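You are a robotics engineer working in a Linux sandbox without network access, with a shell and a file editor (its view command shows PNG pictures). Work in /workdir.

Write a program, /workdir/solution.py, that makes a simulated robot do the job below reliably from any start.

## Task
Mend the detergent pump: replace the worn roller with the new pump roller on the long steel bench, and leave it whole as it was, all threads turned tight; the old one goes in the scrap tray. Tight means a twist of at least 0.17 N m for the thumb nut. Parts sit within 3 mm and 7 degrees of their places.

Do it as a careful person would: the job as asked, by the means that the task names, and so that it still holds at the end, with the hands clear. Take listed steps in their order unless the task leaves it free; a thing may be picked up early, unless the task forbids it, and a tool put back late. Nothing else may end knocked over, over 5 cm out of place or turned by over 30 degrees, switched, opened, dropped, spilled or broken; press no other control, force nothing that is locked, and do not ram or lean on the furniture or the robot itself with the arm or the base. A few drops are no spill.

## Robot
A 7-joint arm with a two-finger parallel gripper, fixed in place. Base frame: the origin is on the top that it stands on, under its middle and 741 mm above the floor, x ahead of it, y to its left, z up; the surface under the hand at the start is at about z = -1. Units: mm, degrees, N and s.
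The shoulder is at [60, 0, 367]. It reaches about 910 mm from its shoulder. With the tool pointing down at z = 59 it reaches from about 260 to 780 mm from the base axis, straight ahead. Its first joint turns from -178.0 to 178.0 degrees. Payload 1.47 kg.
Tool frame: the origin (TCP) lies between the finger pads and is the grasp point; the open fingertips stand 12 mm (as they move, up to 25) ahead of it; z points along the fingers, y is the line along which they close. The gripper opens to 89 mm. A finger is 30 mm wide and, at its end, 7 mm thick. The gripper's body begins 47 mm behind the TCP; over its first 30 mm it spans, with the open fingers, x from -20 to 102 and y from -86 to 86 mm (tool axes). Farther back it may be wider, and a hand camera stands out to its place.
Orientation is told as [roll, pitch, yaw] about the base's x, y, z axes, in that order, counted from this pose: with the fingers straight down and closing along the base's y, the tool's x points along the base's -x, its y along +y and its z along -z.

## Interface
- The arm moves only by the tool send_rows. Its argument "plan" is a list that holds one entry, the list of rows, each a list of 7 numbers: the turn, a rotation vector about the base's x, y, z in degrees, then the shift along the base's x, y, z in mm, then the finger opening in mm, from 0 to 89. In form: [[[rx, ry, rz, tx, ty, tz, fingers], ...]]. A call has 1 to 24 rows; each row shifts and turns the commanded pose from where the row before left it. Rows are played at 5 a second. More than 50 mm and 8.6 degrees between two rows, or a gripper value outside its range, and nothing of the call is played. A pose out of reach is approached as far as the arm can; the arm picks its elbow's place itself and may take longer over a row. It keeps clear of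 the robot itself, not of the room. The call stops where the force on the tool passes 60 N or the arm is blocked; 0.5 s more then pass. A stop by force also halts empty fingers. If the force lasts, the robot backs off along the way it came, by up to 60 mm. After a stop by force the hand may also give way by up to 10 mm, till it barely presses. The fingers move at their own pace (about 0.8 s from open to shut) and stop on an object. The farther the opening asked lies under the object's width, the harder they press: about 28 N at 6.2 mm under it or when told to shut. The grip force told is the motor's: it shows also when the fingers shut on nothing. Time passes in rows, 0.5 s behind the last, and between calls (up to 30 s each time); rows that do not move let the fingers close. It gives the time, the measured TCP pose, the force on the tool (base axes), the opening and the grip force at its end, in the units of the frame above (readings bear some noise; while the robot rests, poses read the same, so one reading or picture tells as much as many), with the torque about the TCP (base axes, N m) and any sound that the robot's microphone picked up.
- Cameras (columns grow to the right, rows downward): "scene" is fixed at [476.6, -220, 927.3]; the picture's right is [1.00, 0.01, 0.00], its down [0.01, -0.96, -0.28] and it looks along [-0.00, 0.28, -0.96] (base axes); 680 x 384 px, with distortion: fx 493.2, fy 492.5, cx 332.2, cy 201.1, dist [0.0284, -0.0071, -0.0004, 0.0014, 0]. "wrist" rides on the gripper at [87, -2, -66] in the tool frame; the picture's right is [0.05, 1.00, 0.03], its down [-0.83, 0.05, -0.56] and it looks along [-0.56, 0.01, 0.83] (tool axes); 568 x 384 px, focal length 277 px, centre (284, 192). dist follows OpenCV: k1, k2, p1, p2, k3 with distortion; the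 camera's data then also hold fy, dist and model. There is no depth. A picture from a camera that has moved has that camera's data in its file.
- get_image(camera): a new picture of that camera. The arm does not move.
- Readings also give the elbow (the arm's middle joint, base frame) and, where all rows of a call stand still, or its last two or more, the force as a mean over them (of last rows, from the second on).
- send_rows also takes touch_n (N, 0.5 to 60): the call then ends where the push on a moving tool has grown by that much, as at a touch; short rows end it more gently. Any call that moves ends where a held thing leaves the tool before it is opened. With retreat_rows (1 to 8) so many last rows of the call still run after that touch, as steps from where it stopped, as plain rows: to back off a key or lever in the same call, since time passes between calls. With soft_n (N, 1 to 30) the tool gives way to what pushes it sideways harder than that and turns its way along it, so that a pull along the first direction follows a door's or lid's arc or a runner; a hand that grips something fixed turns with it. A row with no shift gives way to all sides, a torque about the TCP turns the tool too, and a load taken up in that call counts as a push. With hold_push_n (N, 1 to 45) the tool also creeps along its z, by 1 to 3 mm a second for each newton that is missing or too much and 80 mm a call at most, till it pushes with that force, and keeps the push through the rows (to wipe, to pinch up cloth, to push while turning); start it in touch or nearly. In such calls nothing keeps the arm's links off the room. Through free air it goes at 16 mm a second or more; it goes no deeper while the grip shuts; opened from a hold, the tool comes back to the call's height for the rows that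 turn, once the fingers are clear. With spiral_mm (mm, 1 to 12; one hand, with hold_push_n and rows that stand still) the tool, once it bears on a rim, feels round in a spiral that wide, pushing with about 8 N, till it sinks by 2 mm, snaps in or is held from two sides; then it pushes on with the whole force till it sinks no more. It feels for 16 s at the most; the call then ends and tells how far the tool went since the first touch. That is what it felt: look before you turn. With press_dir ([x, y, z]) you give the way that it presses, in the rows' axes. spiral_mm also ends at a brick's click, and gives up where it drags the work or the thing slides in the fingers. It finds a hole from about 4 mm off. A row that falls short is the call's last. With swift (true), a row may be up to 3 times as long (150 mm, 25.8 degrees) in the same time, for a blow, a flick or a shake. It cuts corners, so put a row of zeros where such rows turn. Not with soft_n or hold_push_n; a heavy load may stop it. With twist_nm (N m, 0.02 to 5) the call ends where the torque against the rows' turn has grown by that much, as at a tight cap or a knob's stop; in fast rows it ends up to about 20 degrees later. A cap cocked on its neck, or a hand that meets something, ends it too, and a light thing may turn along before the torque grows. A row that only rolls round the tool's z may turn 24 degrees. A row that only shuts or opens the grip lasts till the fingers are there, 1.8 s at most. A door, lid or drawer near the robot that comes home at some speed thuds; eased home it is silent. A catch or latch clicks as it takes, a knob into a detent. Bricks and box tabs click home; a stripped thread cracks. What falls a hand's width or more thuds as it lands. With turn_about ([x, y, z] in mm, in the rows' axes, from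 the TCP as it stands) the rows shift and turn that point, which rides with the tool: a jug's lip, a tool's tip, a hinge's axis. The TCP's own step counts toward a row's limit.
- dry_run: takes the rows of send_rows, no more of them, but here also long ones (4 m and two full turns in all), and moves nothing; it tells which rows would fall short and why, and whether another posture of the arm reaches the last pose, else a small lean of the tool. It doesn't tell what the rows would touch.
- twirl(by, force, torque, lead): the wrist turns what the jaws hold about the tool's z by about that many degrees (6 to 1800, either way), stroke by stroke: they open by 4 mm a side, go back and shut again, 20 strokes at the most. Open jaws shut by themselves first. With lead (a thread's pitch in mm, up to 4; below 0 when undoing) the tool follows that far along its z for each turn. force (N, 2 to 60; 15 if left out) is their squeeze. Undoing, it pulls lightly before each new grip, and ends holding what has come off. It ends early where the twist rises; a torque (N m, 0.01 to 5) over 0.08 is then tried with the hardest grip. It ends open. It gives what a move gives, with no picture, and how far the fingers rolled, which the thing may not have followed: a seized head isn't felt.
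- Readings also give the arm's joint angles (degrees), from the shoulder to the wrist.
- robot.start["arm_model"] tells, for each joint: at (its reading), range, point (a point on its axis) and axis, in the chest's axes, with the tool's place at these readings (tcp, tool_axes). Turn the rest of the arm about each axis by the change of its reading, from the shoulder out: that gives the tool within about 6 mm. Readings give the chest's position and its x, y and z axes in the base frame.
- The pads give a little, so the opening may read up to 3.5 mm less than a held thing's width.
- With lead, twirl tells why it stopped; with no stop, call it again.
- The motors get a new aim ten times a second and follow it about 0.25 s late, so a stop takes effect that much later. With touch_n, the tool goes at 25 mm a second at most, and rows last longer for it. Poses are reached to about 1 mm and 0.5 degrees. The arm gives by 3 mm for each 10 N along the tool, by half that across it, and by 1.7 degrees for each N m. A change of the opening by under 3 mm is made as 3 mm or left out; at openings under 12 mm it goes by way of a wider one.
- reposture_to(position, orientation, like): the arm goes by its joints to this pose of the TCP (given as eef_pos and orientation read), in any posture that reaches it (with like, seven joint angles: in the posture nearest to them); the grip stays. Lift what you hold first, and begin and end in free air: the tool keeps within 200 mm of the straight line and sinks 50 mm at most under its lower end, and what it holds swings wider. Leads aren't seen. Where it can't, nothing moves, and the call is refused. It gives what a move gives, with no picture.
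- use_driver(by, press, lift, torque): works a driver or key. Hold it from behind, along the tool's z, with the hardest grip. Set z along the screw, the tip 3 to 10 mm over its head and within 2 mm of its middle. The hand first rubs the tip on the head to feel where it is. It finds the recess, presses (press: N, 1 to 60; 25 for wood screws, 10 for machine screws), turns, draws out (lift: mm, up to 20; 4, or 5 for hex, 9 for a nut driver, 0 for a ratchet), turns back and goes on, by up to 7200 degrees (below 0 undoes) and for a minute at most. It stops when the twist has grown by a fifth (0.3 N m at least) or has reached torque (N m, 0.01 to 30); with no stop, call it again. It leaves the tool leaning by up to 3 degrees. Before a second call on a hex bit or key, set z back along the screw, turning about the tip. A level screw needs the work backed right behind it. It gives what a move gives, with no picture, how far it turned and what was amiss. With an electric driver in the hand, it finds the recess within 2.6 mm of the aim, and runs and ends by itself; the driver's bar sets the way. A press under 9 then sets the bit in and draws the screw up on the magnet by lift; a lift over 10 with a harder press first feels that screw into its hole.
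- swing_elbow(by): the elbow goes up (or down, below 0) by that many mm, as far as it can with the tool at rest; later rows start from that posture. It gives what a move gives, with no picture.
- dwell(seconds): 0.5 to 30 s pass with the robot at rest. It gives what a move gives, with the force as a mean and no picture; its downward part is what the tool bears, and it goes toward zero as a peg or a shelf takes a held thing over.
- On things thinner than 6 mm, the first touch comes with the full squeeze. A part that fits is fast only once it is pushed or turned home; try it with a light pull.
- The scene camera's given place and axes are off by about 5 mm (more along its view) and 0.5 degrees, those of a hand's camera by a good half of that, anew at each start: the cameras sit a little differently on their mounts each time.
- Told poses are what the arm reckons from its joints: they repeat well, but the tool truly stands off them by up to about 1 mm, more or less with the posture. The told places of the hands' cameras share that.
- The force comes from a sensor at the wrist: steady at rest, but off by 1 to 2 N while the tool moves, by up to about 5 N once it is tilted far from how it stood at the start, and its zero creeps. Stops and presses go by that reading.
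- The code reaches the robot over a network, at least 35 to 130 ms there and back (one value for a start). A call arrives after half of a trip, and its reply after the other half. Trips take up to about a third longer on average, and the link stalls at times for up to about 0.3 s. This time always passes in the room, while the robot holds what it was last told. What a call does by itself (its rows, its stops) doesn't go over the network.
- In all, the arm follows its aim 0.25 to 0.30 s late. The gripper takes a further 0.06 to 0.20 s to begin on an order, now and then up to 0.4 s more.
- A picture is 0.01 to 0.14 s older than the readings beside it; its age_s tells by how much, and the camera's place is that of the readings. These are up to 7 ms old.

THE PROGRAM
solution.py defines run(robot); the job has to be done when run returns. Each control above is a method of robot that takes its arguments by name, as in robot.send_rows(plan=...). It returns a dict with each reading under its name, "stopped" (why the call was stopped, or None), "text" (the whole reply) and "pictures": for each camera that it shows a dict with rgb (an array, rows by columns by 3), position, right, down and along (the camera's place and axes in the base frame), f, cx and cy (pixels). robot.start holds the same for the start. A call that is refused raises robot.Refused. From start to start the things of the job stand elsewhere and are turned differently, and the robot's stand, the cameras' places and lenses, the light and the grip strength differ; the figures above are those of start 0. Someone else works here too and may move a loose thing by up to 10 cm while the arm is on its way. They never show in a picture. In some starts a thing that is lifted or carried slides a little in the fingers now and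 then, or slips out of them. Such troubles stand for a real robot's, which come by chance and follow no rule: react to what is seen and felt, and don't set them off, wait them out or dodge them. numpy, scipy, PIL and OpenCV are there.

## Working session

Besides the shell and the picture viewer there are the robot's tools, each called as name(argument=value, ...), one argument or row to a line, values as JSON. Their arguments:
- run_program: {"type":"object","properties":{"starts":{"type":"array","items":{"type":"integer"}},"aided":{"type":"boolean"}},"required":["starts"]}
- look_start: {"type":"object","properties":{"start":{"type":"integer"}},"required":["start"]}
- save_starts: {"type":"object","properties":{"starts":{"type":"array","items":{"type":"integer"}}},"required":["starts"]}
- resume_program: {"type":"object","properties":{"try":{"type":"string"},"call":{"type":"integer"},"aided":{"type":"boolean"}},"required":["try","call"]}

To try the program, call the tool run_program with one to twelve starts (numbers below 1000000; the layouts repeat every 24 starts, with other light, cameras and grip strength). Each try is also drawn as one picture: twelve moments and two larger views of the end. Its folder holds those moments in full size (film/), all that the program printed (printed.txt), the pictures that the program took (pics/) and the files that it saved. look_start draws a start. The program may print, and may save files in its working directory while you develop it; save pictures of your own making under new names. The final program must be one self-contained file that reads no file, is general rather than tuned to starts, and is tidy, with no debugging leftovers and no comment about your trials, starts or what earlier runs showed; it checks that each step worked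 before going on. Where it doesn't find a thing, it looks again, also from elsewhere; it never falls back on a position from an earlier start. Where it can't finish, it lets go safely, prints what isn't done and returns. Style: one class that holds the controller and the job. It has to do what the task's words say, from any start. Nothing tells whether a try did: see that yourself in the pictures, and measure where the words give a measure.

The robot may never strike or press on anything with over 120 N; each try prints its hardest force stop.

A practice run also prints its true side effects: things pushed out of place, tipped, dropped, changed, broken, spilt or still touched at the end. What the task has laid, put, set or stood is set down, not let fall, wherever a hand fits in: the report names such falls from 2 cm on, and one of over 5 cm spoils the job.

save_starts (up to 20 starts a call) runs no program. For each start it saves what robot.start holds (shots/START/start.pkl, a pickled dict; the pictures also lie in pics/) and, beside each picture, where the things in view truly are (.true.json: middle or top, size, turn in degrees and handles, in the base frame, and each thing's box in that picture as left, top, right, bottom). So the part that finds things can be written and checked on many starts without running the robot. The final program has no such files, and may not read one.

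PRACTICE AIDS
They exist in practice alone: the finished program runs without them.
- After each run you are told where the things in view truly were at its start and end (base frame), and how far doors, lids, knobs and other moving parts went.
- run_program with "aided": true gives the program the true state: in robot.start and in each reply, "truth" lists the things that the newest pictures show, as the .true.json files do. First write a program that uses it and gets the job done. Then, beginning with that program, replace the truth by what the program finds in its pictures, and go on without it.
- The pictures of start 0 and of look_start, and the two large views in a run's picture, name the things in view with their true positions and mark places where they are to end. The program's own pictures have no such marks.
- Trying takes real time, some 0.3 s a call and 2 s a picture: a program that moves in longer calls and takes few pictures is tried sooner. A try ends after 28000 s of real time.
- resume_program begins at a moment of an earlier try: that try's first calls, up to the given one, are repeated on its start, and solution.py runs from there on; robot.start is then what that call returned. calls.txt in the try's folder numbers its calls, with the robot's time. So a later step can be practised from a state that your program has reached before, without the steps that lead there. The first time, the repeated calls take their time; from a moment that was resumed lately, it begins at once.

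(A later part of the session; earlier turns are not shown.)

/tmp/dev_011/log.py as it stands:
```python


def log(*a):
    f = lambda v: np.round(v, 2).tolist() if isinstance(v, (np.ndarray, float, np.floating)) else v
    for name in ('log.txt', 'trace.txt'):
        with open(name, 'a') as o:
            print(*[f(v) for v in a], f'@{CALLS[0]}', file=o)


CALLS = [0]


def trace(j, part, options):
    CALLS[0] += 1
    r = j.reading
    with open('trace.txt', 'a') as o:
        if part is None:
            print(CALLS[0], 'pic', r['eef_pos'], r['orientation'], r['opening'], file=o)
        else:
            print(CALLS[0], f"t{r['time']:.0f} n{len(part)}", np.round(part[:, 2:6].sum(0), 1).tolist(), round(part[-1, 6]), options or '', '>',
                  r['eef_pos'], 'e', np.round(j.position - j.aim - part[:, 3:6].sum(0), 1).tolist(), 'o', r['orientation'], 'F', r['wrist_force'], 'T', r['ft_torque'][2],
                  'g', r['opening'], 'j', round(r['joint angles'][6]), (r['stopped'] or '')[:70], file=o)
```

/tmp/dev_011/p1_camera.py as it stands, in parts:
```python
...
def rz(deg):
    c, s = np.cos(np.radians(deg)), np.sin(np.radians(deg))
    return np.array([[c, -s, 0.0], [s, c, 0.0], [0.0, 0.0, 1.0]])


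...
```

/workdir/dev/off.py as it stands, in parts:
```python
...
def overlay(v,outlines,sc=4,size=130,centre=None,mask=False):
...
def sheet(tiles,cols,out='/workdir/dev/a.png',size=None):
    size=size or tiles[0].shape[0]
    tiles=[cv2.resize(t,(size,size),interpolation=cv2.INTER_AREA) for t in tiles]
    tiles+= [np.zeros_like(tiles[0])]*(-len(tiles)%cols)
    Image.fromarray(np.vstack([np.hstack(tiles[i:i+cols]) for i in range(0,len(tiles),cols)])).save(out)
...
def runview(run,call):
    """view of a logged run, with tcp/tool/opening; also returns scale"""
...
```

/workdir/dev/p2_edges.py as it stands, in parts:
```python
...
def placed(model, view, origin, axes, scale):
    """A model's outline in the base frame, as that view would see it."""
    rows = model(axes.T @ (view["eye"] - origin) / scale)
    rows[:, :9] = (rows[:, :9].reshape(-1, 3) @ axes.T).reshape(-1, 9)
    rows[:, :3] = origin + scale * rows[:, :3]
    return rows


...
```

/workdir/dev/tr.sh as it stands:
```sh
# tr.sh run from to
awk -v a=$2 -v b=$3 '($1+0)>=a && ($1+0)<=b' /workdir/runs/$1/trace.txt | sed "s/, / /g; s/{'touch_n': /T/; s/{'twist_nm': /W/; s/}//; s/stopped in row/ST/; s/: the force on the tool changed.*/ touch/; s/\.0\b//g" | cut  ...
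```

```bash
cd /workdir; cat dev/p1_camera.py dev/p2_edges.py dev/p3_models.py dev/p4_find.py
```

```text
# ---------------------------------------------------------------- geometry and cameras

def rz(deg):
    c, s = np.cos(np.radians(deg)), np.sin(np.radians(deg))
    return np.array([[c, -s, 0.0], [s, c, 0.0], [0.0, 0.0, 1.0]])


def rotation(vector):
    return Rot.from_rotvec(np.asarray(vector, float), degrees=True).as_matrix()


def wrap(deg, period=360.0):
    return (deg + period / 2) % period - period / 2


def ramp(value, low, high):
    return np.clip((value - low) / (high - low), 0, 1)


def bearing(v):
    return float(np.degrees(np.arctan2(v[1], v[0])))


def unit(v):
    return v / np.maximum(np.linalg.norm(v, axis=-1, keepdims=True), 1e-9)


def apart(a, b):
    """Distance between two points as seen from above."""
    return float(np.hypot(a[0] - b[0], a[1] - b[1]))


def tool_axes(heading, lean=0.0):
    """The camera's side of the tool faces the heading; lean swings the fingers that way."""
    return rz(heading + 180) @ FINGERS_DOWN @ rotation([0, lean, 0])


def azimuth(place):
    return bearing(place - SHOULDER)


def within_reach(place):
    """The nearest place at that height where the arm can easily hold the tool upright."""
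    farthest = np.sqrt(WRIST_SPAN ** 2 - (place[2] + WRIST_BEHIND - SHOULDER[2]) ** 2) + WRIST_INWARD
    radius = np.clip(apart(place, SHOULDER), NEAREST, farthest)
    swing = np.clip(azimuth(place), -WIDEST_SWING, WIDEST_SWING)
    return SHOULDER + rz(swing) @ [radius, 0, place[2] - SHOULDER[2]]


def reaches(places, heading, lean, stretch=1.0):
    fingers = tool_axes(heading, lean)[:, 2]
    flange = places - WRIST_BEHIND * fingers - SHOULDER
    wrist = flange - WRIST_INWARD * unit(flange - np.multiply.outer(flange @ fingers, fingers))
    return np.linalg.norm(wrist, axis=-1) <= WRIST_SPAN + stretch


def make_view(picture, fix=None):
    """A picture with its camera and the channels in which edges are sought."""
    rgb = cv2.GaussianBlur(np.asarray(picture["rgb"], np.float32), (0, 0), 0.6)
    axes = np.array([picture["right"], picture["down"], picture["along"]], float)
    view = {
        "rgb": rgb,
        "channels": np.dstack([rgb.mean(2), rgb[..., 2] - rgb[..., 0]]),
        "told": (np.array(picture["position"], float), axes),
        "focal": np.array([picture["f"], picture.get("fy", picture["f"])], float),
        "centre": np.array([picture["cx"], picture["cy"]], float) - 0.5,
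        "dist": picture.get("dist"),
        "hidden": np.zeros(rgb.shape[:2], np.uint8),
    }
    return corrected(view, np.zeros(6) if fix is None else fix)


def corrected(view, fix):
    """The view with its camera shifted by fix[:3] and turned by fix[3:], in camera axes."""
    eye, axes = view["told"]
    return dict(view, eye=eye + axes.T @ fix[:3], axes=rotation(fix[3:]) @ axes)


def project(view, points):
    q = (np.asarray(points, float) - view["eye"]) @ view["axes"].T
    xy = np.clip(q[..., :2] / np.maximum(q[..., 2:], 1e-3), -2.0, 2.0)
    if view["dist"] is not None:
        k1, k2, p1, p2, k3 = view["dist"]
        x, y = xy[..., 0], xy[..., 1]
        r2 = np.minimum(x * x + y * y, 1.5)
        gain = 1 + r2 * (k1 + r2 * (k2 + r2 * k3))
        xy = np.stack([x * gain + 2 * p1 * x * y + p2 * (r2 + 2 * x * x),
                       y * gain + 2 * p2 * x * y + p1 * (r2 + 2 * y * y)], -1)
    return xy * view["focal"] + view["centre"]


def on_plane(view, pixel, z):
    """Roughly where a pixel's ray meets the level z."""
    ray = np.append((np.asarray(pixel, float) - view["centre"]) / view["focal"], 1.0) @ view["axes"]
    return view["eye"] + ray * (z - view["eye"][2]) / min(ray[2], -1e-3)


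def sample(image, pixels, outside=0.0):
    flat = np.asarray(pixels, np.float32).reshape(-1, 2)
    grid = np.pad(flat, ((0, -len(flat) % 1024), (0, 0))).reshape(-1, 1024, 2)
    values = cv2.remap(image, grid, None, cv2.INTER_LINEAR, borderValue=(outside,) * 4)
    return values.reshape(-1, *image.shape[2:])[:len(flat)].reshape(pixels.shape[:-1] + image.shape[2:])


def in_sight(view, pixels, border=3):
    size = np.array(view["rgb"].shape[1::-1])
    inside = np.all((pixels > border) & (pixels < size - 1 - border), -1)
    return inside & (sample(view["hidden"], pixels) == 0)


def ground_grid(centre, half, step, z):
    ticks = np.arange(-half, half + step / 2, step)
    x, y = np.meshgrid(centre[0] + ticks, centre[1] + ticks)
    return np.dstack([x, y, np.full(x.shape, float(z))])


# ---------------------------------------------------------------- outlines and their fit
# An outline has a row for each edge point: place, tangent, outward direction, channel,
# polarity (1: the channel is higher inside, -1: lower, 0: either) and whether it shows.

def edge_rows(place, tangent, outward, channel, polarity, shows=True):
    rows = np.empty((len(place), 12))
    rows[:, 0:3], rows[:, 3:6], rows[:, 6:9] = place, tangent, outward
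    rows[:, 9], rows[:, 10], rows[:, 11] = channel, polarity, shows
    return rows


def rim(centre, radius, channel, polarity, count=32):
    angle = np.arange(count) * 2 * np.pi / count
    c, s, zero = np.cos(angle), np.sin(angle), np.zeros(count)
    outward = np.stack([c, s, zero], 1)
    return edge_rows(centre + radius * outward, np.stack([-s, c, zero], 1), outward, channel, polarity)


def flanks(top, radius, height, eye, channel, polarity, count=6):
    towards = (eye - top)[:2]
    spread = np.arccos(min(1.0, radius / max(np.hypot(*towards), 1e-6)))
    angle = np.repeat(np.arctan2(towards[1], towards[0]) + np.array([-spread, spread]), count)
    outward = np.stack([np.cos(angle), np.sin(angle), 0 * angle], 1)
    drop = np.tile(np.linspace(0.1, 0.9, count), 2)[:, None] * height * UP
    return edge_rows(top + radius * outward - drop, UP, outward, channel, polarity, spread > 1.1)


def drum(radius, height, bevel, eye, channel, polarity, foot=True):
    """A cylinder that hangs from the origin: its top rim, its flanks and the near side of its foot."""
    upper = rim(-bevel * UP, radius - bevel, channel, polarity)
    lower = rim((bevel - height) * UP, radius - bevel, channel, polarity)
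    sight = unit(eye - upper[:, :3])
    facing = np.sum(sight * upper[:, 6:9], 1)
    grazing = bevel * unit(upper[:, 6:9] * sight[:, 2:] - np.outer(facing, UP))
    near = facing > 0.12
    upper[:, :3] += np.where(near[:, None], bevel * UP, grazing)
    upper[near, 9:11] = LIGHT, 1
    upper[:, 11] = near | (facing < 0.0)
    lower[:, :3] += grazing
    lower[:, 11] = near & foot
    return np.vstack([upper, lower, flanks(0 * UP, radius, height, eye, channel, polarity)])


def slab(low, high, fillet, eye, channel, polarity, count=16):
    """The silhouette of a box with rounded edges, without its lower edges."""
    low, high = np.array(low, float) + fillet, np.array(high, float) - fillet
    rows = []
    for along in range(3):
        a, b = (along + 1) % 3, (along + 2) % 3
        for side_a, side_b in ((1, 1), (1, -1), (-1, 1), (-1, -1)):
            side = np.zeros(3)
            side[a], side[b] = side_a, side_b
            if side[2] < 0:
                continue
            place = np.tile(np.where(side > 0, high, low), (count if along < 2 else count // 3, 1))
            place[:, along] = np.linspace(low[along] + 1, high[along] - 1, len(place))
            sight = place[0] - eye
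            outward = np.zeros(3)
            outward[a], outward[b] = -sight[b], sight[a]
            outward = unit(outward * np.sign(outward @ side))
            shows = outward[a] * side_a > 0 and outward[b] * side_b > 0
            rows.append(edge_rows(place + fillet * outward, np.eye(3)[along], outward, channel, polarity, shows))
    return np.vstack(rows)


def placed(model, view, origin, axes, scale):
    """A model's outline in the base frame, as that view would see it."""
    rows = model(axes.T @ (view["eye"] - origin) / scale)
    rows[:, :9] = (rows[:, :9].reshape(-1, 3) @ axes.T).reshape(-1, 9)
    rows[:, :3] = origin + scale * rows[:, :3]
    return rows


def image_normals(view, rows):
    pixels = project(view, rows[:, :3])
    tangent = unit(project(view, rows[:, :3] + 0.1 * rows[:, 3:6]) - pixels)
    normal = tangent[:, ::-1] * [1, -1]
    outward = project(view, rows[:, :3] + 0.1 * rows[:, 6:9]) - pixels
    return pixels, normal * np.where(np.sum(normal * outward, 1) < 0, -1, 1)[:, None]


def edge_strength(view, rows, pixels, normal):
    """The step of each row's channel across the edge, and the step that counts as a clear one."""
    inner = sample(view["channels"], pixels - 0.8 * normal)
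    outer = sample(view["channels"], pixels + 0.8 * normal)
    step = np.where(rows[:, 9] == LIGHT, (inner - outer)[..., 0], (inner - outer)[..., 1])
    step = np.where(rows[:, 10] == 0, np.abs(step), step * rows[:, 10])
    return step, 2.5 + 0.02 * (inner + outer)[..., 0]


def match_edges(view, rows, span):
    """For each row the nearby edge in the picture (span in pixels), its normal and a weight."""
    pixels, normal = image_normals(view, rows)
    offsets = np.arange(-span - 0.5, span + 0.6, 0.5)
    step, clear = edge_strength(view, rows, pixels + offsets[:, None, None] * normal, normal)
    peak = (step[1:-1] >= step[:-2]) & (step[1:-1] >= step[2:])
    merit = np.sqrt(np.maximum(step / clear, 0))[1:-1] * peak
    best = np.argmax(merit * np.exp(-0.5 * (offsets[1:-1, None] / (0.7 * span)) ** 2), 0)
    index = np.arange(len(rows))
    before, here, after = (step[best + k, index] for k in range(3))
    shift = np.clip(0.5 * (after - before) / np.maximum(2 * here - before - after, 1e-6), -1, 1)
    found = pixels + (offsets[best + 1] + 0.5 * shift)[:, None] * normal
    visible = (rows[:, 11] > 0) & in_sight(view, pixels)
    weight = np.clip(merit[best, index] ** 2 - 0.5, 0, 1) * visible * in_sight(view, found)
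    return found, normal, weight, visible


def fit(scene, guess, spread, spans=(6, 3, 2), prior=None):
    """Fits the parameters of scene(x), a list of (view, outline), to the pictures' edges.

    Returns them, and for each outline the share of its visible points that lie on an edge.
    """
    x = np.array(guess, float)
    prior = x.copy() if prior is None else np.asarray(prior, float)
    spread = np.asarray(spread, float)

    def misses(at):
        pixels = np.vstack([project(view, rows[:, :3]) for view, rows in scene(at)])
        return np.sum((pixels - found) * normal, 1)

    for span in spans:
        matches = [match_edges(view, rows, span) for view, rows in scene(x)]
        found, normal, weight, visible = (np.concatenate(part) for part in zip(*matches))
        miss = misses(x)
        slope = np.stack([(misses(x + 1e-3 * step) - miss) / 1e-3 for step in np.diag(spread)], 1)
        change = np.zeros(len(x))
        for tolerance in np.geomspace(0.6 * span, 0.2 * span, 8):
            trust = weight / (1 + ((miss + slope @ change) / tolerance) ** 2) ** 2
            change = -np.linalg.solve(slope.T @ (trust[:, None] * slope) + np.eye(len(x)),
                                      slope.T @ (trust * miss) + (x - prior) / spread)
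        x += change * spread
    cuts = np.cumsum([len(match[2]) for match in matches])[:-1]
    good = np.split(weight * (np.abs(misses(x)) < 1.0), cuts)
    return x, [g.sum() / max(v.sum(), 12) for g, v in zip(good, np.split(visible, cuts))]


def edge_scores(view, rows, shifts):
    """How well the outline lies on edges when it is moved by each of these shifts."""
    rows = rows[rows[:, 11] > 0]
    normal = image_normals(view, rows)[1]
    pixels = project(view, rows[:, :3] + shifts[:, None])
    step, clear = edge_strength(view, rows, pixels, 1.4 * normal)
    seen = in_sight(view, pixels)
    return np.sum(np.tanh(step / (2 * clear)) * seen, 1) / np.maximum(seen.sum(1), 0.6 * len(rows))



# ---------------------------------------------------------------- the things' outlines
# A loose part has its origin in the middle of its top face.

def moved(model, origin):
    def outline(eye):
        rows = model(eye - origin)
        rows[:, :3] += origin
        return rows
    return outline


def pin_place(angle, z):
    return rz(angle) @ np.array([PIN_CIRCLE, 0.0, z])


def base_outline(eye):
    rows = slab(BASE_LOW, BASE_HIGH, 4.2, eye, BLUE, 1)
    rows[rows[:, 2] < 8, 11] = 0
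    return np.vstack([rows, rim(WELL_TOP * UP, WELL_RADIUS, BLUE, -1)])


def posts_outline(eye):
    return np.vstack([flanks(np.array([x, 0, POST_TOP - 2]), POST_RADIUS, 42, eye, LIGHT, -1, 8)
                      for x in (-STUD_X, STUD_X)])


def nut_outline(eye):
    return np.vstack([drum(NUT_RADIUS, NUT_HEAD, 0.95, eye, LIGHT, -1), rim(0 * UP, NUT_BORE, LIGHT, -1, 16)])


def knob_outline(eye):
    return drum(KNOB_RADIUS, KNOB_HEIGHT - 1, 0.0, eye, LIGHT, -1)


def cover_outline(eye):
    rows = [knob_outline(eye), rim(-KNOB_HEIGHT * UP, COVER_RADIUS, LIGHT, 0)]
    for x in (-STUD_X, STUD_X):
        middle = np.array([x, 0.0, -KNOB_HEIGHT])
        ear = rim(middle, EAR_RADIUS, LIGHT, 0)
        ear[:, 11] = np.hypot(ear[:, 0], ear[:, 1]) > COVER_RADIUS + 5
        hole = rim(middle, EAR_BORE, LIGHT, 0, 16)
        rows += [ear, hole]
    return np.vstack(rows)


def retainer_outline(eye):
    rows = [drum(HUB_RADIUS, HUB_HEIGHT, 0.8, eye, BLUE, -1, foot=False)]
    for angle in PIN_ANGLES:
        middle = pin_place(angle, -HUB_HEIGHT)
        ring = rim(middle, EYE_RADIUS, BLUE, -1, 24)
        ring[:, 11] = ring[:, 6:8] @ unit(middle[:2]) > -0.7
        near = np.sum((eye - ring[:, :3]) * ring[:, 6:9], 1) > 0
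        ring[near, 2] -= 2.65
        rows += [ring, rim(middle, EYE_BORE, BLUE, 1, 12)]
    return np.vstack(rows)


def roller_outline(eye):
    return np.vstack([drum(ROLLER_RADIUS, ROLLER_HEIGHT - 1.3, 0.1, eye, LIGHT, 0),
                      rim(0 * UP, ROLLER_BORE, LIGHT, -1, 16)])


def tray_outline(eye):
    rows = []
    for turn in range(4):
        outward, along = rz(90 * turn).T[:2]
        places = TRAY_HALF[turn % 2] * outward + np.outer(np.linspace(-30, 30, 14), along)
        rows.append(edge_rows(places, along, outward, BLUE, -1, (eye - places) @ outward < 0.25 * eye[2]))
    return np.vstack(rows)


def fingertip(opening):
    """How far the fingertips stand ahead of the TCP."""
    return float(np.interp(opening, (0, 18, 30, 45, 65, 89), (24.3, 24.9, 24.6, 23.2, 19.5, 12.0)))


def finger_mask(view, position, axes, opening):
    mask = np.zeros(view["rgb"].shape[:2], np.uint8)
    tip, inner = fingertip(opening), opening / 2
    blocks = (((15.5, inner, inner + 8, tip + 1), (15.5, inner, inner + 15, tip - 45)),
              ((16, inner + 8, inner + 26, tip - 38), (20, 14, inner + 45, -70)))
    for side in (-1, 1):
        for block in blocks:
            corners = np.array([(sx * x, side * y, z) for x, *ys, z in block for y in ys for sx in (-1, 1)])
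            pixels = np.round(project(view, position + corners @ axes.T)).astype(np.int32)
            cv2.fillConvexPoly(mask, cv2.convexHull(pixels), 255)
    return mask


def hand_discs(opening):
    """The hand's underside as level discs: x, y, z in the tool frame, and radius."""
    half, tip = opening / 2, fingertip(opening)
    finger = np.array([(-8, half + 3, tip, 8), (8, half + 3, tip, 8), (0, half + 2, 0, 16),
                       (0, half + 18, -15, 18), (0, half + 26, -45, 22)])
    body = [(0, 0, -47, 28), (0, 0, -75, 45), (0, 0, -130, 52), (-38, 0, -88, 22),
            (45, 0, -50, 22), (85, 0, -47, 24), (108, 0, -60, 24)]
    return np.vstack([finger, finger * [1, -1, 1, 1], body])


def make_part(name, outline, colour, radius, height, seat, entry, depth=13.0, period=0, discs=()):
    """A loose part. It is gripped that deep, and meets its pins at the height entry over its seat."""
    return SimpleNamespace(
        name=name, outline=outline, colour=colour, radius=radius, height=height, seat=seat, entry=entry,
        depth=depth, period=period, discs=np.array([(0, 0, radius), *discs], float),
        where="pump", proud=0.0, top=None, yaw=0.0, spot=None)

# ---------------------------------------------------------------- finding things by colour

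def colour_maps(view):
    """How blue, red, orange, white and black each pixel is (0 to 1), with the colour cast taken out."""
    log = np.log(view["rgb"] + 5.0)
    light = log.mean(2)
    plain = (light > np.percentile(light, 35)) & (np.ptp(log, axis=2) < 0.45)
    log -= np.median(log[plain] if plain.sum() > 500 else log.reshape(-1, 3), axis=0)
    r, g, b = np.moveaxis(log, 2, 0)
    around = cv2.medianBlur(view["channels"][..., LIGHT].astype(np.uint8), 41)
    return {
        "blue": ramp(b - r, 0.35, 0.65),
        "red": ramp(r - g, 0.55, 0.8) * ramp((g - b) - 0.45 * (r - g), 0.15, 0.0),
        "orange": ramp(r - b, 0.45, 0.8) * ramp(r - g, 0.3, 0.45) * ramp((g - b) - 0.3 * (r - g), -0.1, 0.05),
        "white": ramp(light - np.log(around + 5.0), 0.0, 0.3) * ramp(np.ptp(log, axis=2), 0.35, 0.2),
        "black": ramp(log.max(2), -0.4, -0.8) * ramp(np.ptp(log, axis=2), 0.6, 0.35),
    }


def pump_candidates(view, centre, half):
    """Rough places of the pump in a picture from afar: (score, origin, yaw), the best first."""
    colours, step = colour_maps(view), 5.0

    def layer(name, z):
        return sample(colours[name], project(view, ground_grid(centre, half, step, z)))

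    grid = ground_grid(centre, half, step, BENCH_GUESS)
    top = layer("blue", BENCH_GUESS + BASE_HIGH[2])
    around = np.minimum(top, layer("blue", BENCH_GUESS))
    black = cv2.dilate(cv2.blur(layer("black", BENCH_GUESS + NUT_TOP - 6), (3, 3)), np.ones((2, 2)))
    tray = cv2.dilate(cv2.blur(layer("red", BENCH_GUESS + 15), (13, 13)), np.ones((41, 41)))
    cells = ground_grid((0, 0), 170, step, 0)
    yaws, scores = np.arange(0, 360, 7.5), []
    for yaw in yaws:
        x, y, _ = np.moveaxis(cells @ rz(yaw), 2, 0)
        beyond = np.maximum(np.abs(x) - BASE_HIGH[0], np.maximum(y - BASE_HIGH[1], BASE_LOW[1] - y))
        knobs = np.hypot(np.minimum(np.abs(x), np.abs(np.abs(x) - STUD_X)), y) < 6
        terms = ((top, (beyond < -2) & (np.hypot(x, y) > 46), 1.0), (top, np.hypot(x, y) < 30, -0.3),
                 (around, (beyond > 4) & (beyond < 22), -1.0), (black, knobs, 0.5),
                 (tray, np.hypot(x - 155, y) < 12, 0.25))
        scores.append(sum(cv2.filter2D(image, -1, (gain * mask / mask.sum()).astype(np.float32))
                          for image, mask, gain in terms))
    best, turn = np.max(scores, 0), np.argmax(scores, 0)
    best[np.hypot(grid[..., 0], grid[..., 1]) > 800] = 0
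    peaks = np.argwhere((best == ndimage.maximum_filter(best, 25)) & (best > 0.6))
    return sorted(((best[i, j], grid[i, j], yaws[turn[i, j]]) for i, j in peaks), key=lambda c: -c[0])



def seen_colour(views, colour, grid):
    """How much of that colour the views agree to see at each point of a level grid."""
    layers = []
    for view in views:
        pixels = project(view, grid)
        layers.append(np.ma.array(sample(colour_maps(view)[colour], pixels), mask=~in_sight(view, pixels)))
    return np.ma.median(np.ma.stack(layers), axis=0).filled(0).astype(np.float32)


def colour_spots(views, colour, centre, half, radius):
    """Places at the level of centre where a patch of that colour and size shows, the clearest first."""
    step = radius / 6
    grid = ground_grid(centre, half, step, centre[2])
    distance = np.linalg.norm(ground_grid((0, 0), 2 * radius, step, 0), axis=2) / radius
    inside, outside = distance < 1, (distance > 1.4) & (distance < 2)
    score = cv2.filter2D(seen_colour(views, colour, grid), -1, inside / inside.sum() - outside / outside.sum())
    peaks = np.argwhere((score == ndimage.maximum_filter(score, 13)) & (score > 0.12))
    return [grid[i, j] for i, j in sorted(peaks, key=lambda peak: -score[tuple(peak)])]
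```

```bash
cd /workdir; cat dev/off.py; cat dev/mk.sh; ls runs/012_start4 runs/012_start4/pics | head -20; head -5 runs/012_start4/calls.txt | cut -c1-200; tail -2 runs/012_start4/calls.txt | cut -c1-200; cat runs/012_start9/printed.txt | tail -5 | cut -c1-300
```

```text
import sys,glob,json,re,ast,time
from PIL import Image
exec(''.join(open(f).read() for f in sorted(glob.glob('/workdir/dev/p[0-5]*_*.py'))))
def load(f):
    d=json.load(open(f.replace('.png','.json'))); d['rgb']=np.array(Image.open(f).convert('RGB')); return d
def getview(f,fix,opening=89):
    d=load(f); v=make_view(d,np.array(fix))
    # tool pose guessed from the camera (upright tool)
    z=re.sub(r'\d+_wrist','000_wrist',f); s=load(z if glob.glob(z) else '/workdir/start0/pics/000_wrist.png')
    A0=np.array([s['right'],s['down'],s['along']]); A=np.array([d['right'],d['down'],d['along']])
    axes=A.T@A0@FINGERS_DOWN
    pos=np.array(d['position'])-axes@np.array([87,-1,-66.])
    v['hidden']=finger_mask(v,pos,axes,opening); v['tcp']=pos; v['tool']=axes
    return v
def logline(run,key):
    l=[l for l in open(run+'/log.txt') if l.startswith(key+' ')][-1]
    return [ast.literal_eval(t) for t in re.findall(r'\[[^\]]*\]|-?[\d.]+',l[len(key):])]
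def overlay(v,outlines,sc=4,size=130,centre=None,mask=False):
    rows=np.vstack(outlines); rows=rows[rows[:,11]>0]; p=project(v,rows[:,:3])
    c=np.round((p.min(0)+p.max(0))/2 if centre is None else centre).astype(int)
    img=v['rgb'].copy()
    if mask: img[...,2]+=(v['hidden']>0)*50
    im=cv2.getRectSubPix(np.clip(255*(img/255)**0.7,0,255).astype(np.uint8),(size+1,size+1),(float(c[0]),float(c[1])))
    im=cv2.resize(im,None,fx=sc,fy=sc,interpolation=cv2.INTER_CUBIC)
    f,n,w,vis=match_edges(v,rows,2); ok=(np.abs(np.sum((p-f)*n,1))<1)&(w>0.5)
    for q,o,s in zip((p-c+size/2+0.5)*sc,ok,vis):
        if s: cv2.circle(im,(int(q[0]),int(q[1])),1,(0,255,0) if o else (255,0,255),-1)
    return im
def sheet(tiles,cols,out='/workdir/dev/a.png',size=None):
    size=size or tiles[0].shape[0]
    tiles=[cv2.resize(t,(size,size),interpolation=cv2.INTER_AREA) for t in tiles]
    tiles+= [np.zeros_like(tiles[0])]*(-len(tiles)%cols)
    Image.fromarray(np.vstack([np.hstack(tiles[i:i+cols]) for i in range(0,len(tiles),cols)])).save(out)
def picfile(run,call):
    calls=[int(l.split()[0]) for l in open(f'/workdir/runs/{run}/calls.txt') if 'image' in l]
    fs=[f for f in sorted(glob.glob(f'/workdir/runs/{run}/pics/*.png'),key=lambda f:int(f.split('/')[-1].split('_')[0])) if '/000_' not in f]
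    return fs[calls.index(call)]
def runview(run,call):
    """view of a logged run, with tcp/tool/opening; also returns scale"""
    sh,o,yaw,sc,fix=logline('/workdir/runs/'+run,'closed')[:5]
    l=[l for l in open(f'/workdir/runs/{run}/trace.txt') if l.startswith(f'{call} pic')][0]
    pos,ori,op=[ast.literal_eval(t) for t in re.findall(r'\[[^\]]*\]|-?[\d.]+',l.split('pic')[1])]
    v=make_view(load(picfile(run,call)),np.array(fix)); v['tcp']=np.array(pos); v['tool']=Rot.from_euler('xyz',ori,degrees=True).as_matrix()@FINGERS_DOWN
    v['hidden']=finger_mask(v,v['tcp'],v['tool'],op); v['scale']=sc; v['origin']=np.array(o); v['yaw']=yaw; v['opening']=op
    return v
cd /workdir && cat dev/p?_*.py dev/log.py > solution.py && python3 -c "exec(open('solution.py').read())"
runs/012_start4:
calls.txt
film
film.png
log.txt
map.npz
pics
printed.txt
solution.py
trace.txt

runs/012_start4/pics:
000_scene.json
000_scene.png
000_wrist.json
000_wrist.png
001_scene.json
001_scene.png
006_wrist.json
006_wrist.png
1 0.1 s get_image
2 3.5 s send_rows
3 6.7 s send_rows
4 7.6 s send_rows
5 7.6 s get_image
496 730.0 s send_rows
497 731.0 s send_rows
    self.go(self.aim + (entry + 6 - error[2]) * UP, step=4.0)
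    ~~~~~~~^^^^^^^^^^^^^^^^^^^^^^^^^^^^^^^^^^^^^^^^^^^^^^^^^^
  File "solution.py", line 633, in go
    raise RuntimeError(f"the arm did not get where it should ({stopped})")
RuntimeError: the arm did not get where it should (None)
```

```bash
cd /workdir; cat > dev/t1.py <<'E'
exec(open('/workdir/dev/off.py').read())
t=[]
for run,c in (('012_start4',317),('012_start4',333)):
    v=runview(run,c); r=placed(cover_outline,v,np.array([253.8,492.8,59.32]),rz(48.9),v['scale'])
    t.append(overlay(v,[r],sc=4 if c==317 else 2,size=130 if c==317 else 300))
v=runview('012_start22',247); r=placed(roller_outline,v,v['tcp']+v['tool']@[-0.36,0.17,12.39],np.eye(3),v['scale']); t.append(overlay(v,[r]))
v=runview('012_start2',229); r=placed(roller_outline,v,v['tcp']+v['tool']@[0.28,-0.32,11.84],np.eye(3),v['scale']); t.append(overlay(v,[r]))
sheet(t,2,size=500)
E
python3 dev/t1.py; grep "pose room" runs/012_start22/log.txt | tail -12
```

```text
pose room 27.1 [-124.21, -79.57, 16.5] -10.0 0 @60
pose room 36.74 [127.11, -130.85, 19.5] 0.0 0 @60
pose room 15.11 [-131.2, -13.98, 19.5] -40.0 0 @60
pose room 16.0 [139.85, -10.24, 27.0] -1.47 0 @206
pose room 13.0 [139.46, -9.84, 27.0] 8.57 0 @217
pose room 11.54 [138.03, -18.66, 27.0] 57.86 0 @221
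pose room 7.0 [151.07, 77.68, 23.0] -10.0 8 @230
pose room 26.6 [-123.09, -79.21, 16.51] -10.12 0 @259
pose room -5.0 [-201.15, -43.62, 16.5] -0.45 0 @267
pose room 83.41 [3.02, -162.15, 67.81] -0.02 0 @303
pose room 11.54 [-129.83, -16.27, 19.47] -40.0 0 @330
pose room 37.32 [126.45, -132.85, 19.18] 0.0 0 @416
```

View /workdir/dev/a.png

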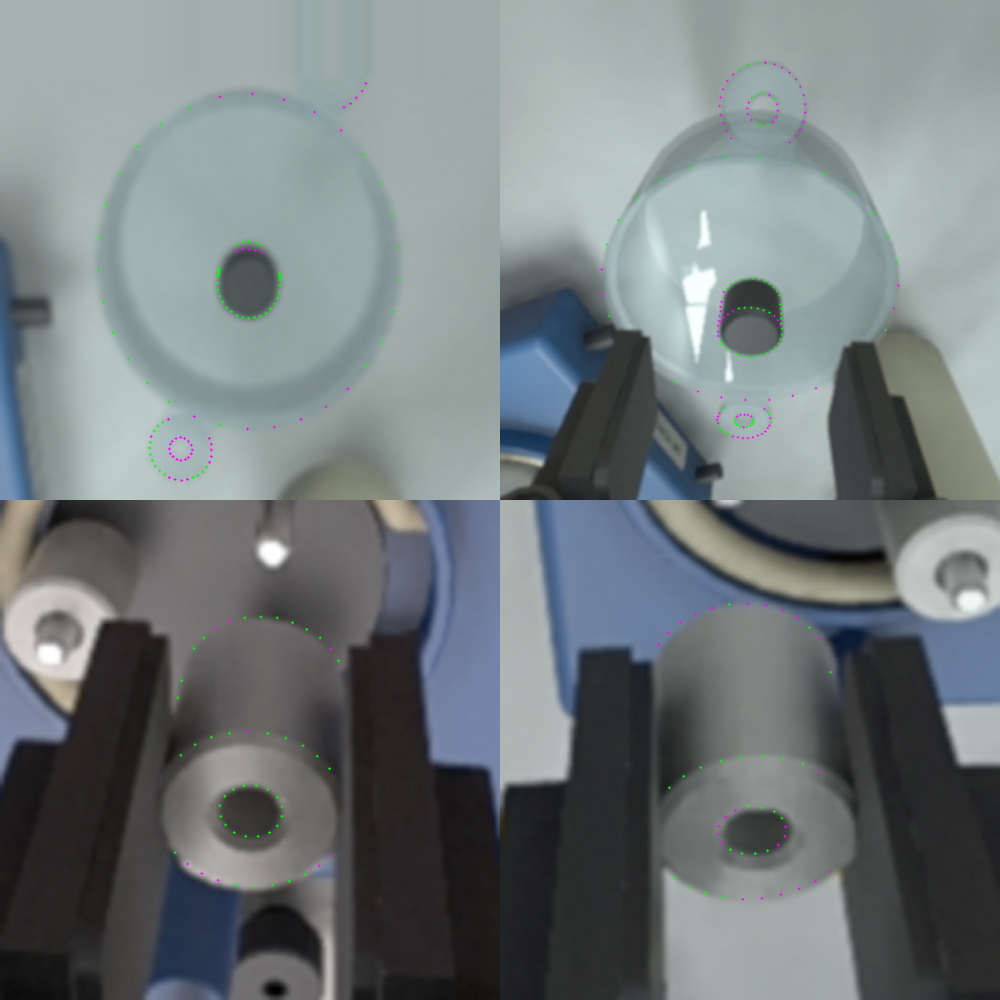

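```bash
cd /workdir; cp -r dev /tmp/dev_012; cat > solution.py <<'E'
import numpy as np
def show(r,full=False):
    print(r['time'],r['eef_pos'],r['orientation'],r['wrist_force'],r['ft_torque'],r['opening'],r['stopped'])
    if full: print([l for l in r['text'].split('\n') if not any(l.startswith(k) for k in ('time','eef','orient','wrist','ft_','opening','grip','joint','elbow','chest'))], [k for k in r])
def run(robot):
    show(robot.start)
    show(robot.send_rows(plan=[[[0,0,0,0,0,-1.2,0]]*8], touch_n=3))
    show(robot.send_rows(plan=[[[0]*7]*2], hold_push_n=8, spiral_mm=3, press_dir=[0,0,-1]),True)
    show(robot.send_rows(plan=[[[0]*7]*2]))
    show(robot.send_rows(plan=[[[0,0,0,0,0,1,0]]*2]))
E
```

```text
(no output)
```

resume_program(
  try="012_start2",
  call=232,
)

```text
start 2: the program ran to its end; ended at 372 s after 4 calls; force stops 0; side effects: dose roller0 is still touched; picture: runs/013_start2/film.png
truly, at the start (base frame, mm): pump roller middle [247.0, -476.0, 58.0], turned -73.0 degrees; pump roller middle [259.0, -515.0, 58.0], turned -73.0 degrees; pump roller middle [194.0, -405.0, 10.0], turned 38.0 degrees; roller retainer middle [270.0, -490.0, 78.0], turned -73.0 degrees; pump cover middle [264.0, -492.0, 77.0], turned -73.0 degrees; thumb nut middle [246.0, -433.0, 105.0], turned 148.0 degrees; thumb nut middle [282.0, -551.0, 104.0], turned -73.0 degrees; worn roller middle [287.0, -485.0, 58.0], turned -73.0 degrees; scrap tray top [239.0, -670.0, 2.0], turned -90.0 degrees; tumbler middle [36.0, -590.0, 44.0], turned 105.0 degrees; pizza box left front ear middle [48.0, -789.0, 0.0], turned to 0.0 degrees (shut 90.0, open 0.0); detergent pump middle [254.0, -495.0, 50.0], turned -73.0 degrees
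truly, at the end (base frame, mm): pump roller middle [247.0, -476.0, 58.0], turned -73.0 degrees; pump roller middle [259.0, -515.0, 58.0], turned -73.0 degrees; pump roller middle [287.0, -485.0, 60.0], turned 59.0 degrees; roller retainer middle [147.0, -575.0, 7.0], turned -23.0 degrees; pump cover middle [88.0, -468.0, 33.0], turned -73.0 degrees; thumb nut middle [129.0, -661.0, 8.0], turned 17.0 degrees; thumb nut middle [337.0, -605.0, 8.0], turned 57.0 degrees; worn roller middle [240.0, -671.0, 14.0], turned -75.0 degrees; scrap tray top [239.0, -670.0, 2.0], turned -90.0 degrees; detergent pump middle [254.0, -495.0, 50.0], turned -73.0 degrees; leaflet middle [474.0, -490.0, 131.0], turned -85.0 degrees; scrap tray middle [239.0, -670.0, 12.0], turned -90.0 degrees; pivot pin middle [334.0, -261.0, 5.0], turned -175.0 degrees; tumbler middle [36.0, -590.0, 44.0], turned 105.0 degrees; draw lever middle [246.0, -217.0, 30.0], turned -90.0 degrees; pizza box left back ear middle [264.0, -771.0, 0.0], turned to 0.0 degrees (shut 90.0, open 0.0)
truly, parts that move: pizza box left front ear turns from 90 (shut) to 0 (open) degrees: 0 at the start, 0 to 0 on the way, 0 at the end; pizza box left side turns from 90 (shut) to 0 (open) degrees: 0 at the start, 0 to 0 on the way, 0 at the end; pizza box left back ear turns from 90 (shut) to 0 (open) degrees: 0 at the start, 0 to 0 on the way, 0 at the end; pizza box left lid wing turns from 90 (shut) to 0 (open) degrees: 0 at the start, 0 to 0 on the way, 0 at the end; pizza box lid turns from 90 (shut) to 0 (open) degrees: 0 at the start, 0 to 0 on the way, 0 at the end; pizza box back wall turns from 90 (shut) to 0 (open) degrees: -0 at the start, -0 to -0 on the way, -0 at the end
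363.3 [286.6, -485.0, 114.1] [-0.2, 0.1, 106.6] [0.2, 0.3, 0.4] [-0.04, 0.02, -0.01] 19.1 None
365.1 [287.2, -484.7, 110.1] [-0.2, 0.1, 106.6] [-0.1, 0.0, 0.5] [0.0, 0.0, -0.01] 19.1 stopped in row 6: the force on the tool changed by as much as was asked; the commanded pose now lies on the row's line, as far along as the tool got
369.5 [286.6, -483.1, 80.2] [0.0, 0.1, 107.0] [-0.3, 0.5, 1.0] [-0.01, -0.02, -0.01] 19.1 stopped in row 2: it sank and bears again, or is held from two sides; the commanded pose is now the measured one
['mean force: [-0.82, 1.72, 4.21]', 'the tool went since the first touch: [-0.3, 1.5, -29.5]', 'stopped in row 2: it sank and bears again, or is held from two sides; the commanded pose is now the measured one'] ['stopped', 'text', 'time', 'eef_pos', 'orientation', 'wrist_force', 'mean force', 'ft_torque', 'opening', 'grip_force', 'joint angles', 'elbow', "joints allow a turn about the tool's z of", 'the tool went since the first touch', 'chest position', 'chest axes', 'stopped in row 2', 'pictures']
370.5 [286.6, -483.2, 80.2] [0.0, 0.1, 107.0] [-0.2, 0.2, 0.4] [-0.01, -0.03, -0.01] 19.1 None
371.6 [286.6, -483.2, 82.4] [0.0, 0.1, 107.0] [-0.1, 0.0, 0.5] [0.0, -0.03, -0.01] 19.1 None
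```

resume_program(
  try="012_start4",
  call=282,
)

```text
start 4: the program ran to its end; ended at 426 s after 4 calls; force stops 0; side effects: dose plate is still touched; picture: runs/014_start4/film.png
truly, at the start (base frame, mm): pump roller middle [107.0, 446.0, 49.0], turned 73.0 degrees; pump roller middle [54.0, 285.0, 4.0], turned 69.0 degrees; pump roller middle [80.0, 474.0, 49.0], turned 73.0 degrees; roller retainer middle [96.0, 470.0, 68.0], turned 73.0 degrees; pump cover middle [102.0, 468.0, 67.0], turned 73.0 degrees; thumb nut middle [85.0, 413.0, 92.0], turned 73.0 degrees; thumb nut middle [118.0, 523.0, 94.0], turned -76.0 degrees; worn roller middle [118.0, 483.0, 49.0], turned 73.0 degrees; scrap tray top [147.0, 603.0, -3.0], turned -127.0 degrees; detergent pump middle [111.0, 465.0, 41.0], turned 73.0 degrees; leaflet middle [-98.0, 595.0, 125.0], turned 56.0 degrees; carbon cartridge middle [257.0, 388.0, 106.0], turned -75.0 degrees; pivot pin middle [-131.0, 328.0, 0.0], turned -34.0 degrees; scrap tray middle [147.0, 603.0, 7.0], turned -127.0 degrees; draw lever middle [-114.0, 234.0, 25.0], turned 47.0 degrees; draw lever middle [-188.0, 280.0, 25.0], turned 64.0 degrees
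truly, at the end (base frame, mm): pump roller middle [106.0, 447.0, 49.0], turned 74.0 degrees; pump roller middle [116.0, 484.0, 49.0], turned 38.0 degrees; pump roller middle [79.0, 475.0, 49.0], turned 74.0 degrees; roller retainer middle [95.0, 471.0, 70.0], turned 74.0 degrees; pump cover middle [254.0, 492.0, 26.0], turned 49.0 degrees; thumb nut middle [181.0, 302.0, 2.0], turned -91.0 degrees; thumb nut middle [21.0, 367.0, 2.0], turned 77.0 degrees; worn roller middle [146.0, 602.0, 8.0], turned 34.0 degrees; scrap tray top [147.0, 603.0, -3.0], turned -127.0 degrees; detergent pump middle [110.0, 466.0, 41.0], turned 74.0 degrees; scrap tray middle [147.0, 603.0, 7.0], turned -127.0 degrees; carbon cartridge middle [257.0, 388.0, 106.0], turned -75.0 degrees; leaflet middle [-98.0, 595.0, 125.0], turned 56.0 degrees; pivot pin middle [-131.0, 328.0, 0.0], turned -34.0 degrees; pizza box left back ear middle [241.0, 684.0, -6.0], turned to 0.0 degrees (shut 90.0, open 0.0); pizza box left side middle [330.0, 624.0, -6.0], turned to 0.0 degrees (shut 90.0, open 0.0)
truly, parts that move: pizza box left back ear turns from 90 (shut) to 0 (open) degrees: 0 at the start, 0 to 0 on the way, 0 at the end; pizza box left side turns from 90 (shut) to 0 (open) degrees: 0 at the start, 0 to 0 on the way, 0 at the end; pizza box left front ear turns from 90 (shut) to 0 (open) degrees: 0 at the start, 0 to 0 on the way, 0 at the end; pizza box left lid wing turns from 90 (shut) to 0 (open) degrees: 0 at the start, 0 to 0 on the way, 0 at the end; pizza box back wall turns from 90 (shut) to 0 (open) degrees: -0 at the start, -0 to -0 on the way, -0 at the end; pizza box lid turns from 90 (shut) to 0 (open) degrees: 0 at the start, 0 to 0 on the way, 0 at the end
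419.9 [102.1, 469.7, 100.3] [-0.1, 0.0, -100.4] [0.2, 0.2, -0.2] [-0.04, 0.02, 0.02] 14.7 None
421.6 [101.4, 469.4, 96.8] [-0.1, 0.0, -100.4] [0.2, 0.1, -0.5] [-0.03, 0.05, 0.01] 14.7 stopped in row 6: the force on the tool changed by as much as was asked; the commanded pose now lies on the row's line, as far along as the tool got
424.3 [101.0, 468.1, 91.6] [0.2, 0.9, -100.3] [0.4, 0.1, 0.9] [-0.07, 0.08, 0.02] 14.7 stopped in row 2: it sank and bears again, or is held from two sides; the commanded pose is now the measured one
['mean force: [-0.37, -1.48, 6.1]', 'the tool went since the first touch: [-0.5, -1.3, -5.4]', 'stopped in row 2: it sank and bears again, or is held from two sides; the commanded pose is now the measured one'] ['stopped', 'text', 'time', 'eef_pos', 'orientation', 'wrist_force', 'mean force', 'ft_torque', 'opening', 'grip_force', 'joint angles', 'elbow', "joints allow a turn about the tool's z of", 'the tool went since the first touch', 'chest position', 'chest axes', 'stopped in row 2', 'pictures']
425.3 [100.6, 468.4, 91.6] [0.2, 0.9, -100.3] [0.2, 0.3, 0.1] [-0.06, 0.04, 0.02] 14.7 None
426.3 [100.8, 468.5, 93.6] [0.2, 0.9, -100.3] [0.4, 0.2, -0.5] [-0.04, 0.06, 0.0] 14.7 None
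```

```bash
cd /workdir; cat > solution.py <<'E'
import numpy as np
def show(r,full=False):
    print(r['time'],r['eef_pos'],r['orientation'],r['wrist_force'],r['ft_torque'],r['opening'],(r['stopped'] or '')[:70], r.get('the tool went since the first touch'))
def run(robot):
    S=lambda rows,**k: show(robot.send_rows(plan=[rows],**k))
    show(robot.start)
    S([[0,0,0,2.5,0,0,0]])
    S([[0,0,0,0,0,-1.2,0]]*8, touch_n=3)
    S([[0]*7]*2, hold_push_n=6, spiral_mm=4, press_dir=[0,0,-1])
    S([[0,0,0,0,0,0.7,0]]*5, touch_n=2)
    S([[0,0,0,0,0,-1.2,0]]*8, touch_n=3)
    S([[0,0,-20,0,0,-0.1,0]]*5)
    S([[0,0,0,0,0,0.7,0]]*5, touch_n=2)
E
```

```text
(no output)
```

resume_program(
  try="012_start9",
  call=363,
)

```text
start 9: the program ran to its end; ended at 531 s after 7 calls; force stops 0; side effects: dose nut0 is still touched; picture: runs/015_start9/film.png
truly, at the start (base frame, mm): pump roller middle [112.0, 618.0, 58.0], turned 56.0 degrees; pump roller middle [61.0, 716.0, 11.0], turned 156.0 degrees; pump roller middle [93.0, 655.0, 58.0], turned 56.0 degrees; roller retainer middle [108.0, 645.0, 79.0], turned 56.0 degrees; pump cover middle [113.0, 642.0, 78.0], turned 56.0 degrees; thumb nut middle [79.0, 590.0, 105.0], turned 56.0 degrees; thumb nut middle [147.0, 693.0, 107.0], turned 169.0 degrees; worn roller middle [135.0, 652.0, 58.0], turned 57.0 degrees; scrap tray top [234.0, 766.0, 3.0], turned 69.0 degrees
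truly, at the end (base frame, mm): pump roller middle [112.0, 618.0, 58.0], turned 57.0 degrees; pump roller middle [135.0, 653.0, 58.0], turned 57.0 degrees; pump roller middle [93.0, 655.0, 58.0], turned 57.0 degrees; roller retainer middle [108.0, 645.0, 79.0], turned 57.0 degrees; pump cover middle [113.0, 642.0, 78.0], turned 56.0 degrees; thumb nut middle [79.0, 590.0, 112.0], turned -142.0 degrees; thumb nut middle [130.0, 498.0, 9.0], turned 180.0 degrees; worn roller middle [238.0, 779.0, 15.0], turned 66.0 degrees; scrap tray top [234.0, 767.0, 3.0], turned 69.0 degrees; detergent pump middle [123.0, 636.0, 51.0], turned 57.0 degrees; pivot pin middle [-90.0, 495.0, 5.0], turned -31.0 degrees; leaflet middle [-69.0, 763.0, 131.0], turned 59.0 degrees; draw lever middle [-40.0, 396.0, 31.0], turned 55.0 degrees; scrap tray middle [234.0, 767.0, 13.0], turned 69.0 degrees; pizza box left back ear middle [265.0, 868.0, 0.0], turned to 0.0 degrees (shut 90.0, open 0.0); pizza box left lid wing middle [178.0, 931.0, 0.0], turned to 0.0 degrees (shut 90.0, open 0.0)
truly, parts that move: pizza box left back ear turns from 90 (shut) to 0 (open) degrees: 0 at the start, 0 to 0 on the way, 0 at the end; pizza box left lid wing turns from 90 (shut) to 0 (open) degrees: 0 at the start, 0 to 0 on the way, 0 at the end; pizza box left side turns from 90 (shut) to 0 (open) degrees: 0 at the start, 0 to 0 on the way, 0 at the end; pizza box left front ear turns from 90 (shut) to 0 (open) degrees: 0 at the start, 0 to 0 on the way, 0 at the end; pizza box back wall turns from 90 (shut) to 0 (open) degrees: -0 at the start, -0 to -0 on the way, -0 at the end
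514.9 [79.2, 590.3, 137.6] [0.0, 0.0, -123.7] [0.2, -0.4, 0.6] [0.04, 0.01, -0.01] 25.7  None
515.7 [81.7, 590.5, 138.6] [0.0, 0.0, -123.7] [-0.1, -0.5, 0.0] [0.06, -0.02, 0.0] 25.7  None
517.5 [81.8, 590.9, 135.0] [0.0, 0.0, -123.7] [-0.1, 0.0, 0.3] [0.02, -0.01, -0.01] 25.7 stopped in row 6: the force on the tool changed by as much as was aske None
525.1 [78.9, 589.7, 134.0] [0.0, 0.1, -123.1] [-0.6, 0.8, 0.4] [0.05, -0.05, -0.01] 25.7 stopped in row 2: it sank and bears again, or is held from two sides;  [-2.6, -1.8, -0.8]
526.5 [78.9, 589.7, 134.0] [0.0, 0.1, -123.1] [-0.7, 0.0, 0.3] [0.04, -0.07, 0.01] 25.7 stopped in row 4: the force on the tool changed by as much as was aske None
527.6 [78.9, 589.7, 134.0] [0.0, 0.1, -123.1] [-0.3, -0.1, 0.7] [0.02, -0.04, 0.01] 25.7 stopped in row 3: the force on the tool changed by as much as was aske None
529.3 [79.0, 589.9, 133.8] [0.2, 0.0, 137.0] [0.2, -0.4, 0.5] [0.04, 0.08, -0.02] 25.7  None
530.5 [79.0, 589.9, 133.8] [0.2, 0.0, 137.1] [0.2, -0.5, 0.4] [0.04, 0.05, -0.02] 25.7 stopped in row 3: the force on the tool changed by as much as was aske None
```

```bash
cd /workdir; sh dev/tr.sh 012_start20 352 368 | cut -c1-150; cat > solution.py <<'E'
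import numpy as np
def run(robot):
    def S(rows,pic=False,**k):
        r=robot.send_rows(plan=[rows],**k); s=''
        if pic:
            g=robot.get_image(camera='wrist'); t=g['truth']; t=t['things'] if isinstance(t,dict) else t
            s=(g['ft_torque'][2] if 'ft_torque' in g else None,[(x['name'][:5],[v for k,v in x.items() if 'turn' in k or 'yaw' in k]) for x in t if x['name'] in('thumb nut','detergent pump')])
        print(r['orientation'][2],r['wrist_force'],r['ft_torque'][2],(r['stopped'] or '')[:40],s)
    S([[0,0,0,0,0,0,33]],True)
    S([[0,0,20,0,0,0,33]]*2)
    S([[0,0,0,0,0,0,0]],True)
    S([[0,0,0,0,0,-1.9,0]]*2+[[0]*7]*2,True)
    for i in range(12): S([[0,0,-1,0,0,0,0]],True)
    S([[0,0,0,0,0,3.8,0]])
    S([[0,0,0,0,0,0,33]],True)
    S([[0,0,0,0,0,0,0]])
    S([[0,0,0,0,0,-1.9,0]]*2+[[0]*7]*2)
    for i in range(14): S([[0,0,3,0,0,0,0]],True)
E
```

```text
352 t521 n2 [0 0 0 -3.8] 0  > [202.7 220.5 118.2] e [-0.2 -1.1 4.4] o [-0.2 0 -8.5] F [-2.2 -5.7 11.2] T 0 g 24 j -116 
353 t523 n24 [-258 0 0 -0.6] 0 W0.08 > [202.8 220.6 118] e [-0.1 -1 4.8] o [-0.3 0 -60.8] F [-0.6 -1.8 2.5] T 0.03 g 24 j -67 ST 7: the torque grew by
354 t525 n2 [-7.9 0 0 -0.2] 33  > [202.8 220.7 117.9] e [0 0.1 0.1] o [-0.3 0 -68.8] F [0.3 -0.1 0.1] T 0 g 33.2 j -59 
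355 t525 n1 [0 0.6 1 -0.1] 33  > [203.1 221.4 117.8] e [-0.3 -0.2 0.1] o [-0.3 0 -68.7] F [0.3 0 0.3] T 0.01 g 33.2 j -59 
356 t527 n1 [0 0 0 0] 0  > [202.5 221.3 117.6] e [-0.9 -0.3 -0.1] o [-0.4 0 -68.7] F [-2.9 -1.2 1.7] T 0.07 g 24 j -59 
357 t528 n4 [0 0 0 -3.8] 0  > [202.6 221.4 117.6] e [-0.8 -0.2 3.7] o [-0.5 -0.1 -68.7] F [-6.8 -5.5 14.9] T 0.01 g 24 j -59 
358 t529 n2 [-3 0 0 0] 0  > [202.5 221.4 117.5] e [-0.9 -0.2 3.6] o [-0.2 -0.2 -71.5] F [-7.1 -5.1 15.3] T 0.11 g 24 j -56 
359 t530 n2 [-3 0 0 0] 0  > [202.6 221.3 117.4] e [-0.8 -0.3 3.5] o [-0.3 0.1 -74.2] F [-5.9 -3.4 13.2] T 0.09 g 24 j -54 
360 t531 n2 [-3 0 0 0] 0  > [202.6 221.3 117.2] e [-0.8 -0.3 3.3] o [-0.2 0 -77.4] F [-6 -2.3 11.3] T 0.17 g 24 j -51 
361 t532 n2 [-3 0 0 0] 0  > [202.6 221.3 117.1] e [-0.8 -0.3 3.2] o [-0.1 0 -80.3] F [-4.9 -2.2 10.8] T 0.17 g 24 j -48 
362 t533 n2 [-3 0 0 0] 0  > [202.8 221.3 116.8] e [-0.6 -0.3 2.9] o [-0.1 -0.3 -83.6] F [-5.6 -4 11.1] T 0.13 g 24 j -44 
363 t534 n2 [-3 0 0 0] 0  > [203 221.2 116.5] e [-0.4 -0.4 2.6] o [-0.4 0 -86.6] F [-5.6 -3.8 11.3] T 0.05 g 23.6 j -42 
364 t535 n2 [-3 0 0 0] 0  > [202.7 221.4 116.3] e [-0.7 -0.2 2.4] o [-0.1 0 -89.4] F [-4 -0.6 6.2] T 0.14 g 23.6 j -40 
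365 t536 n2 [-3 0 0 0] 0  > [202.7 221.5 116.2] e [-0.7 -0.1 2.3] o [0 -0.1 -92.3] F [-4.6 -1.3 7.2] T 0.22 g 23.6 j -36 
366 t537 n2 [-3 0 0 0] 0  > [202.8 221.5 116.2] e [-0.6 -0.1 2.3] o [-0.1 -0.2 -95.1] F [-4.5 -1.7 7.6] T 0.21 g 23.6 j -34 
367 t538 n2 [-3 0 0 0] 0  > [202.8 221.5 116.1] e [-0.6 -0.1 2.2] o [-0.1 0 -98.2] F [-1.9 -2.2 6.3] T 0.28 g 23.6 j -31 
368 t539 n1 [0 0 0 3.8] 0  > [202.8 221.5 116.1] e [-0.6 -0.1 -1.6] o [-0.1 0.1 -98.4] F [1.7 1.9 -1.5] T 0.21 g 23.6 j -31 
```

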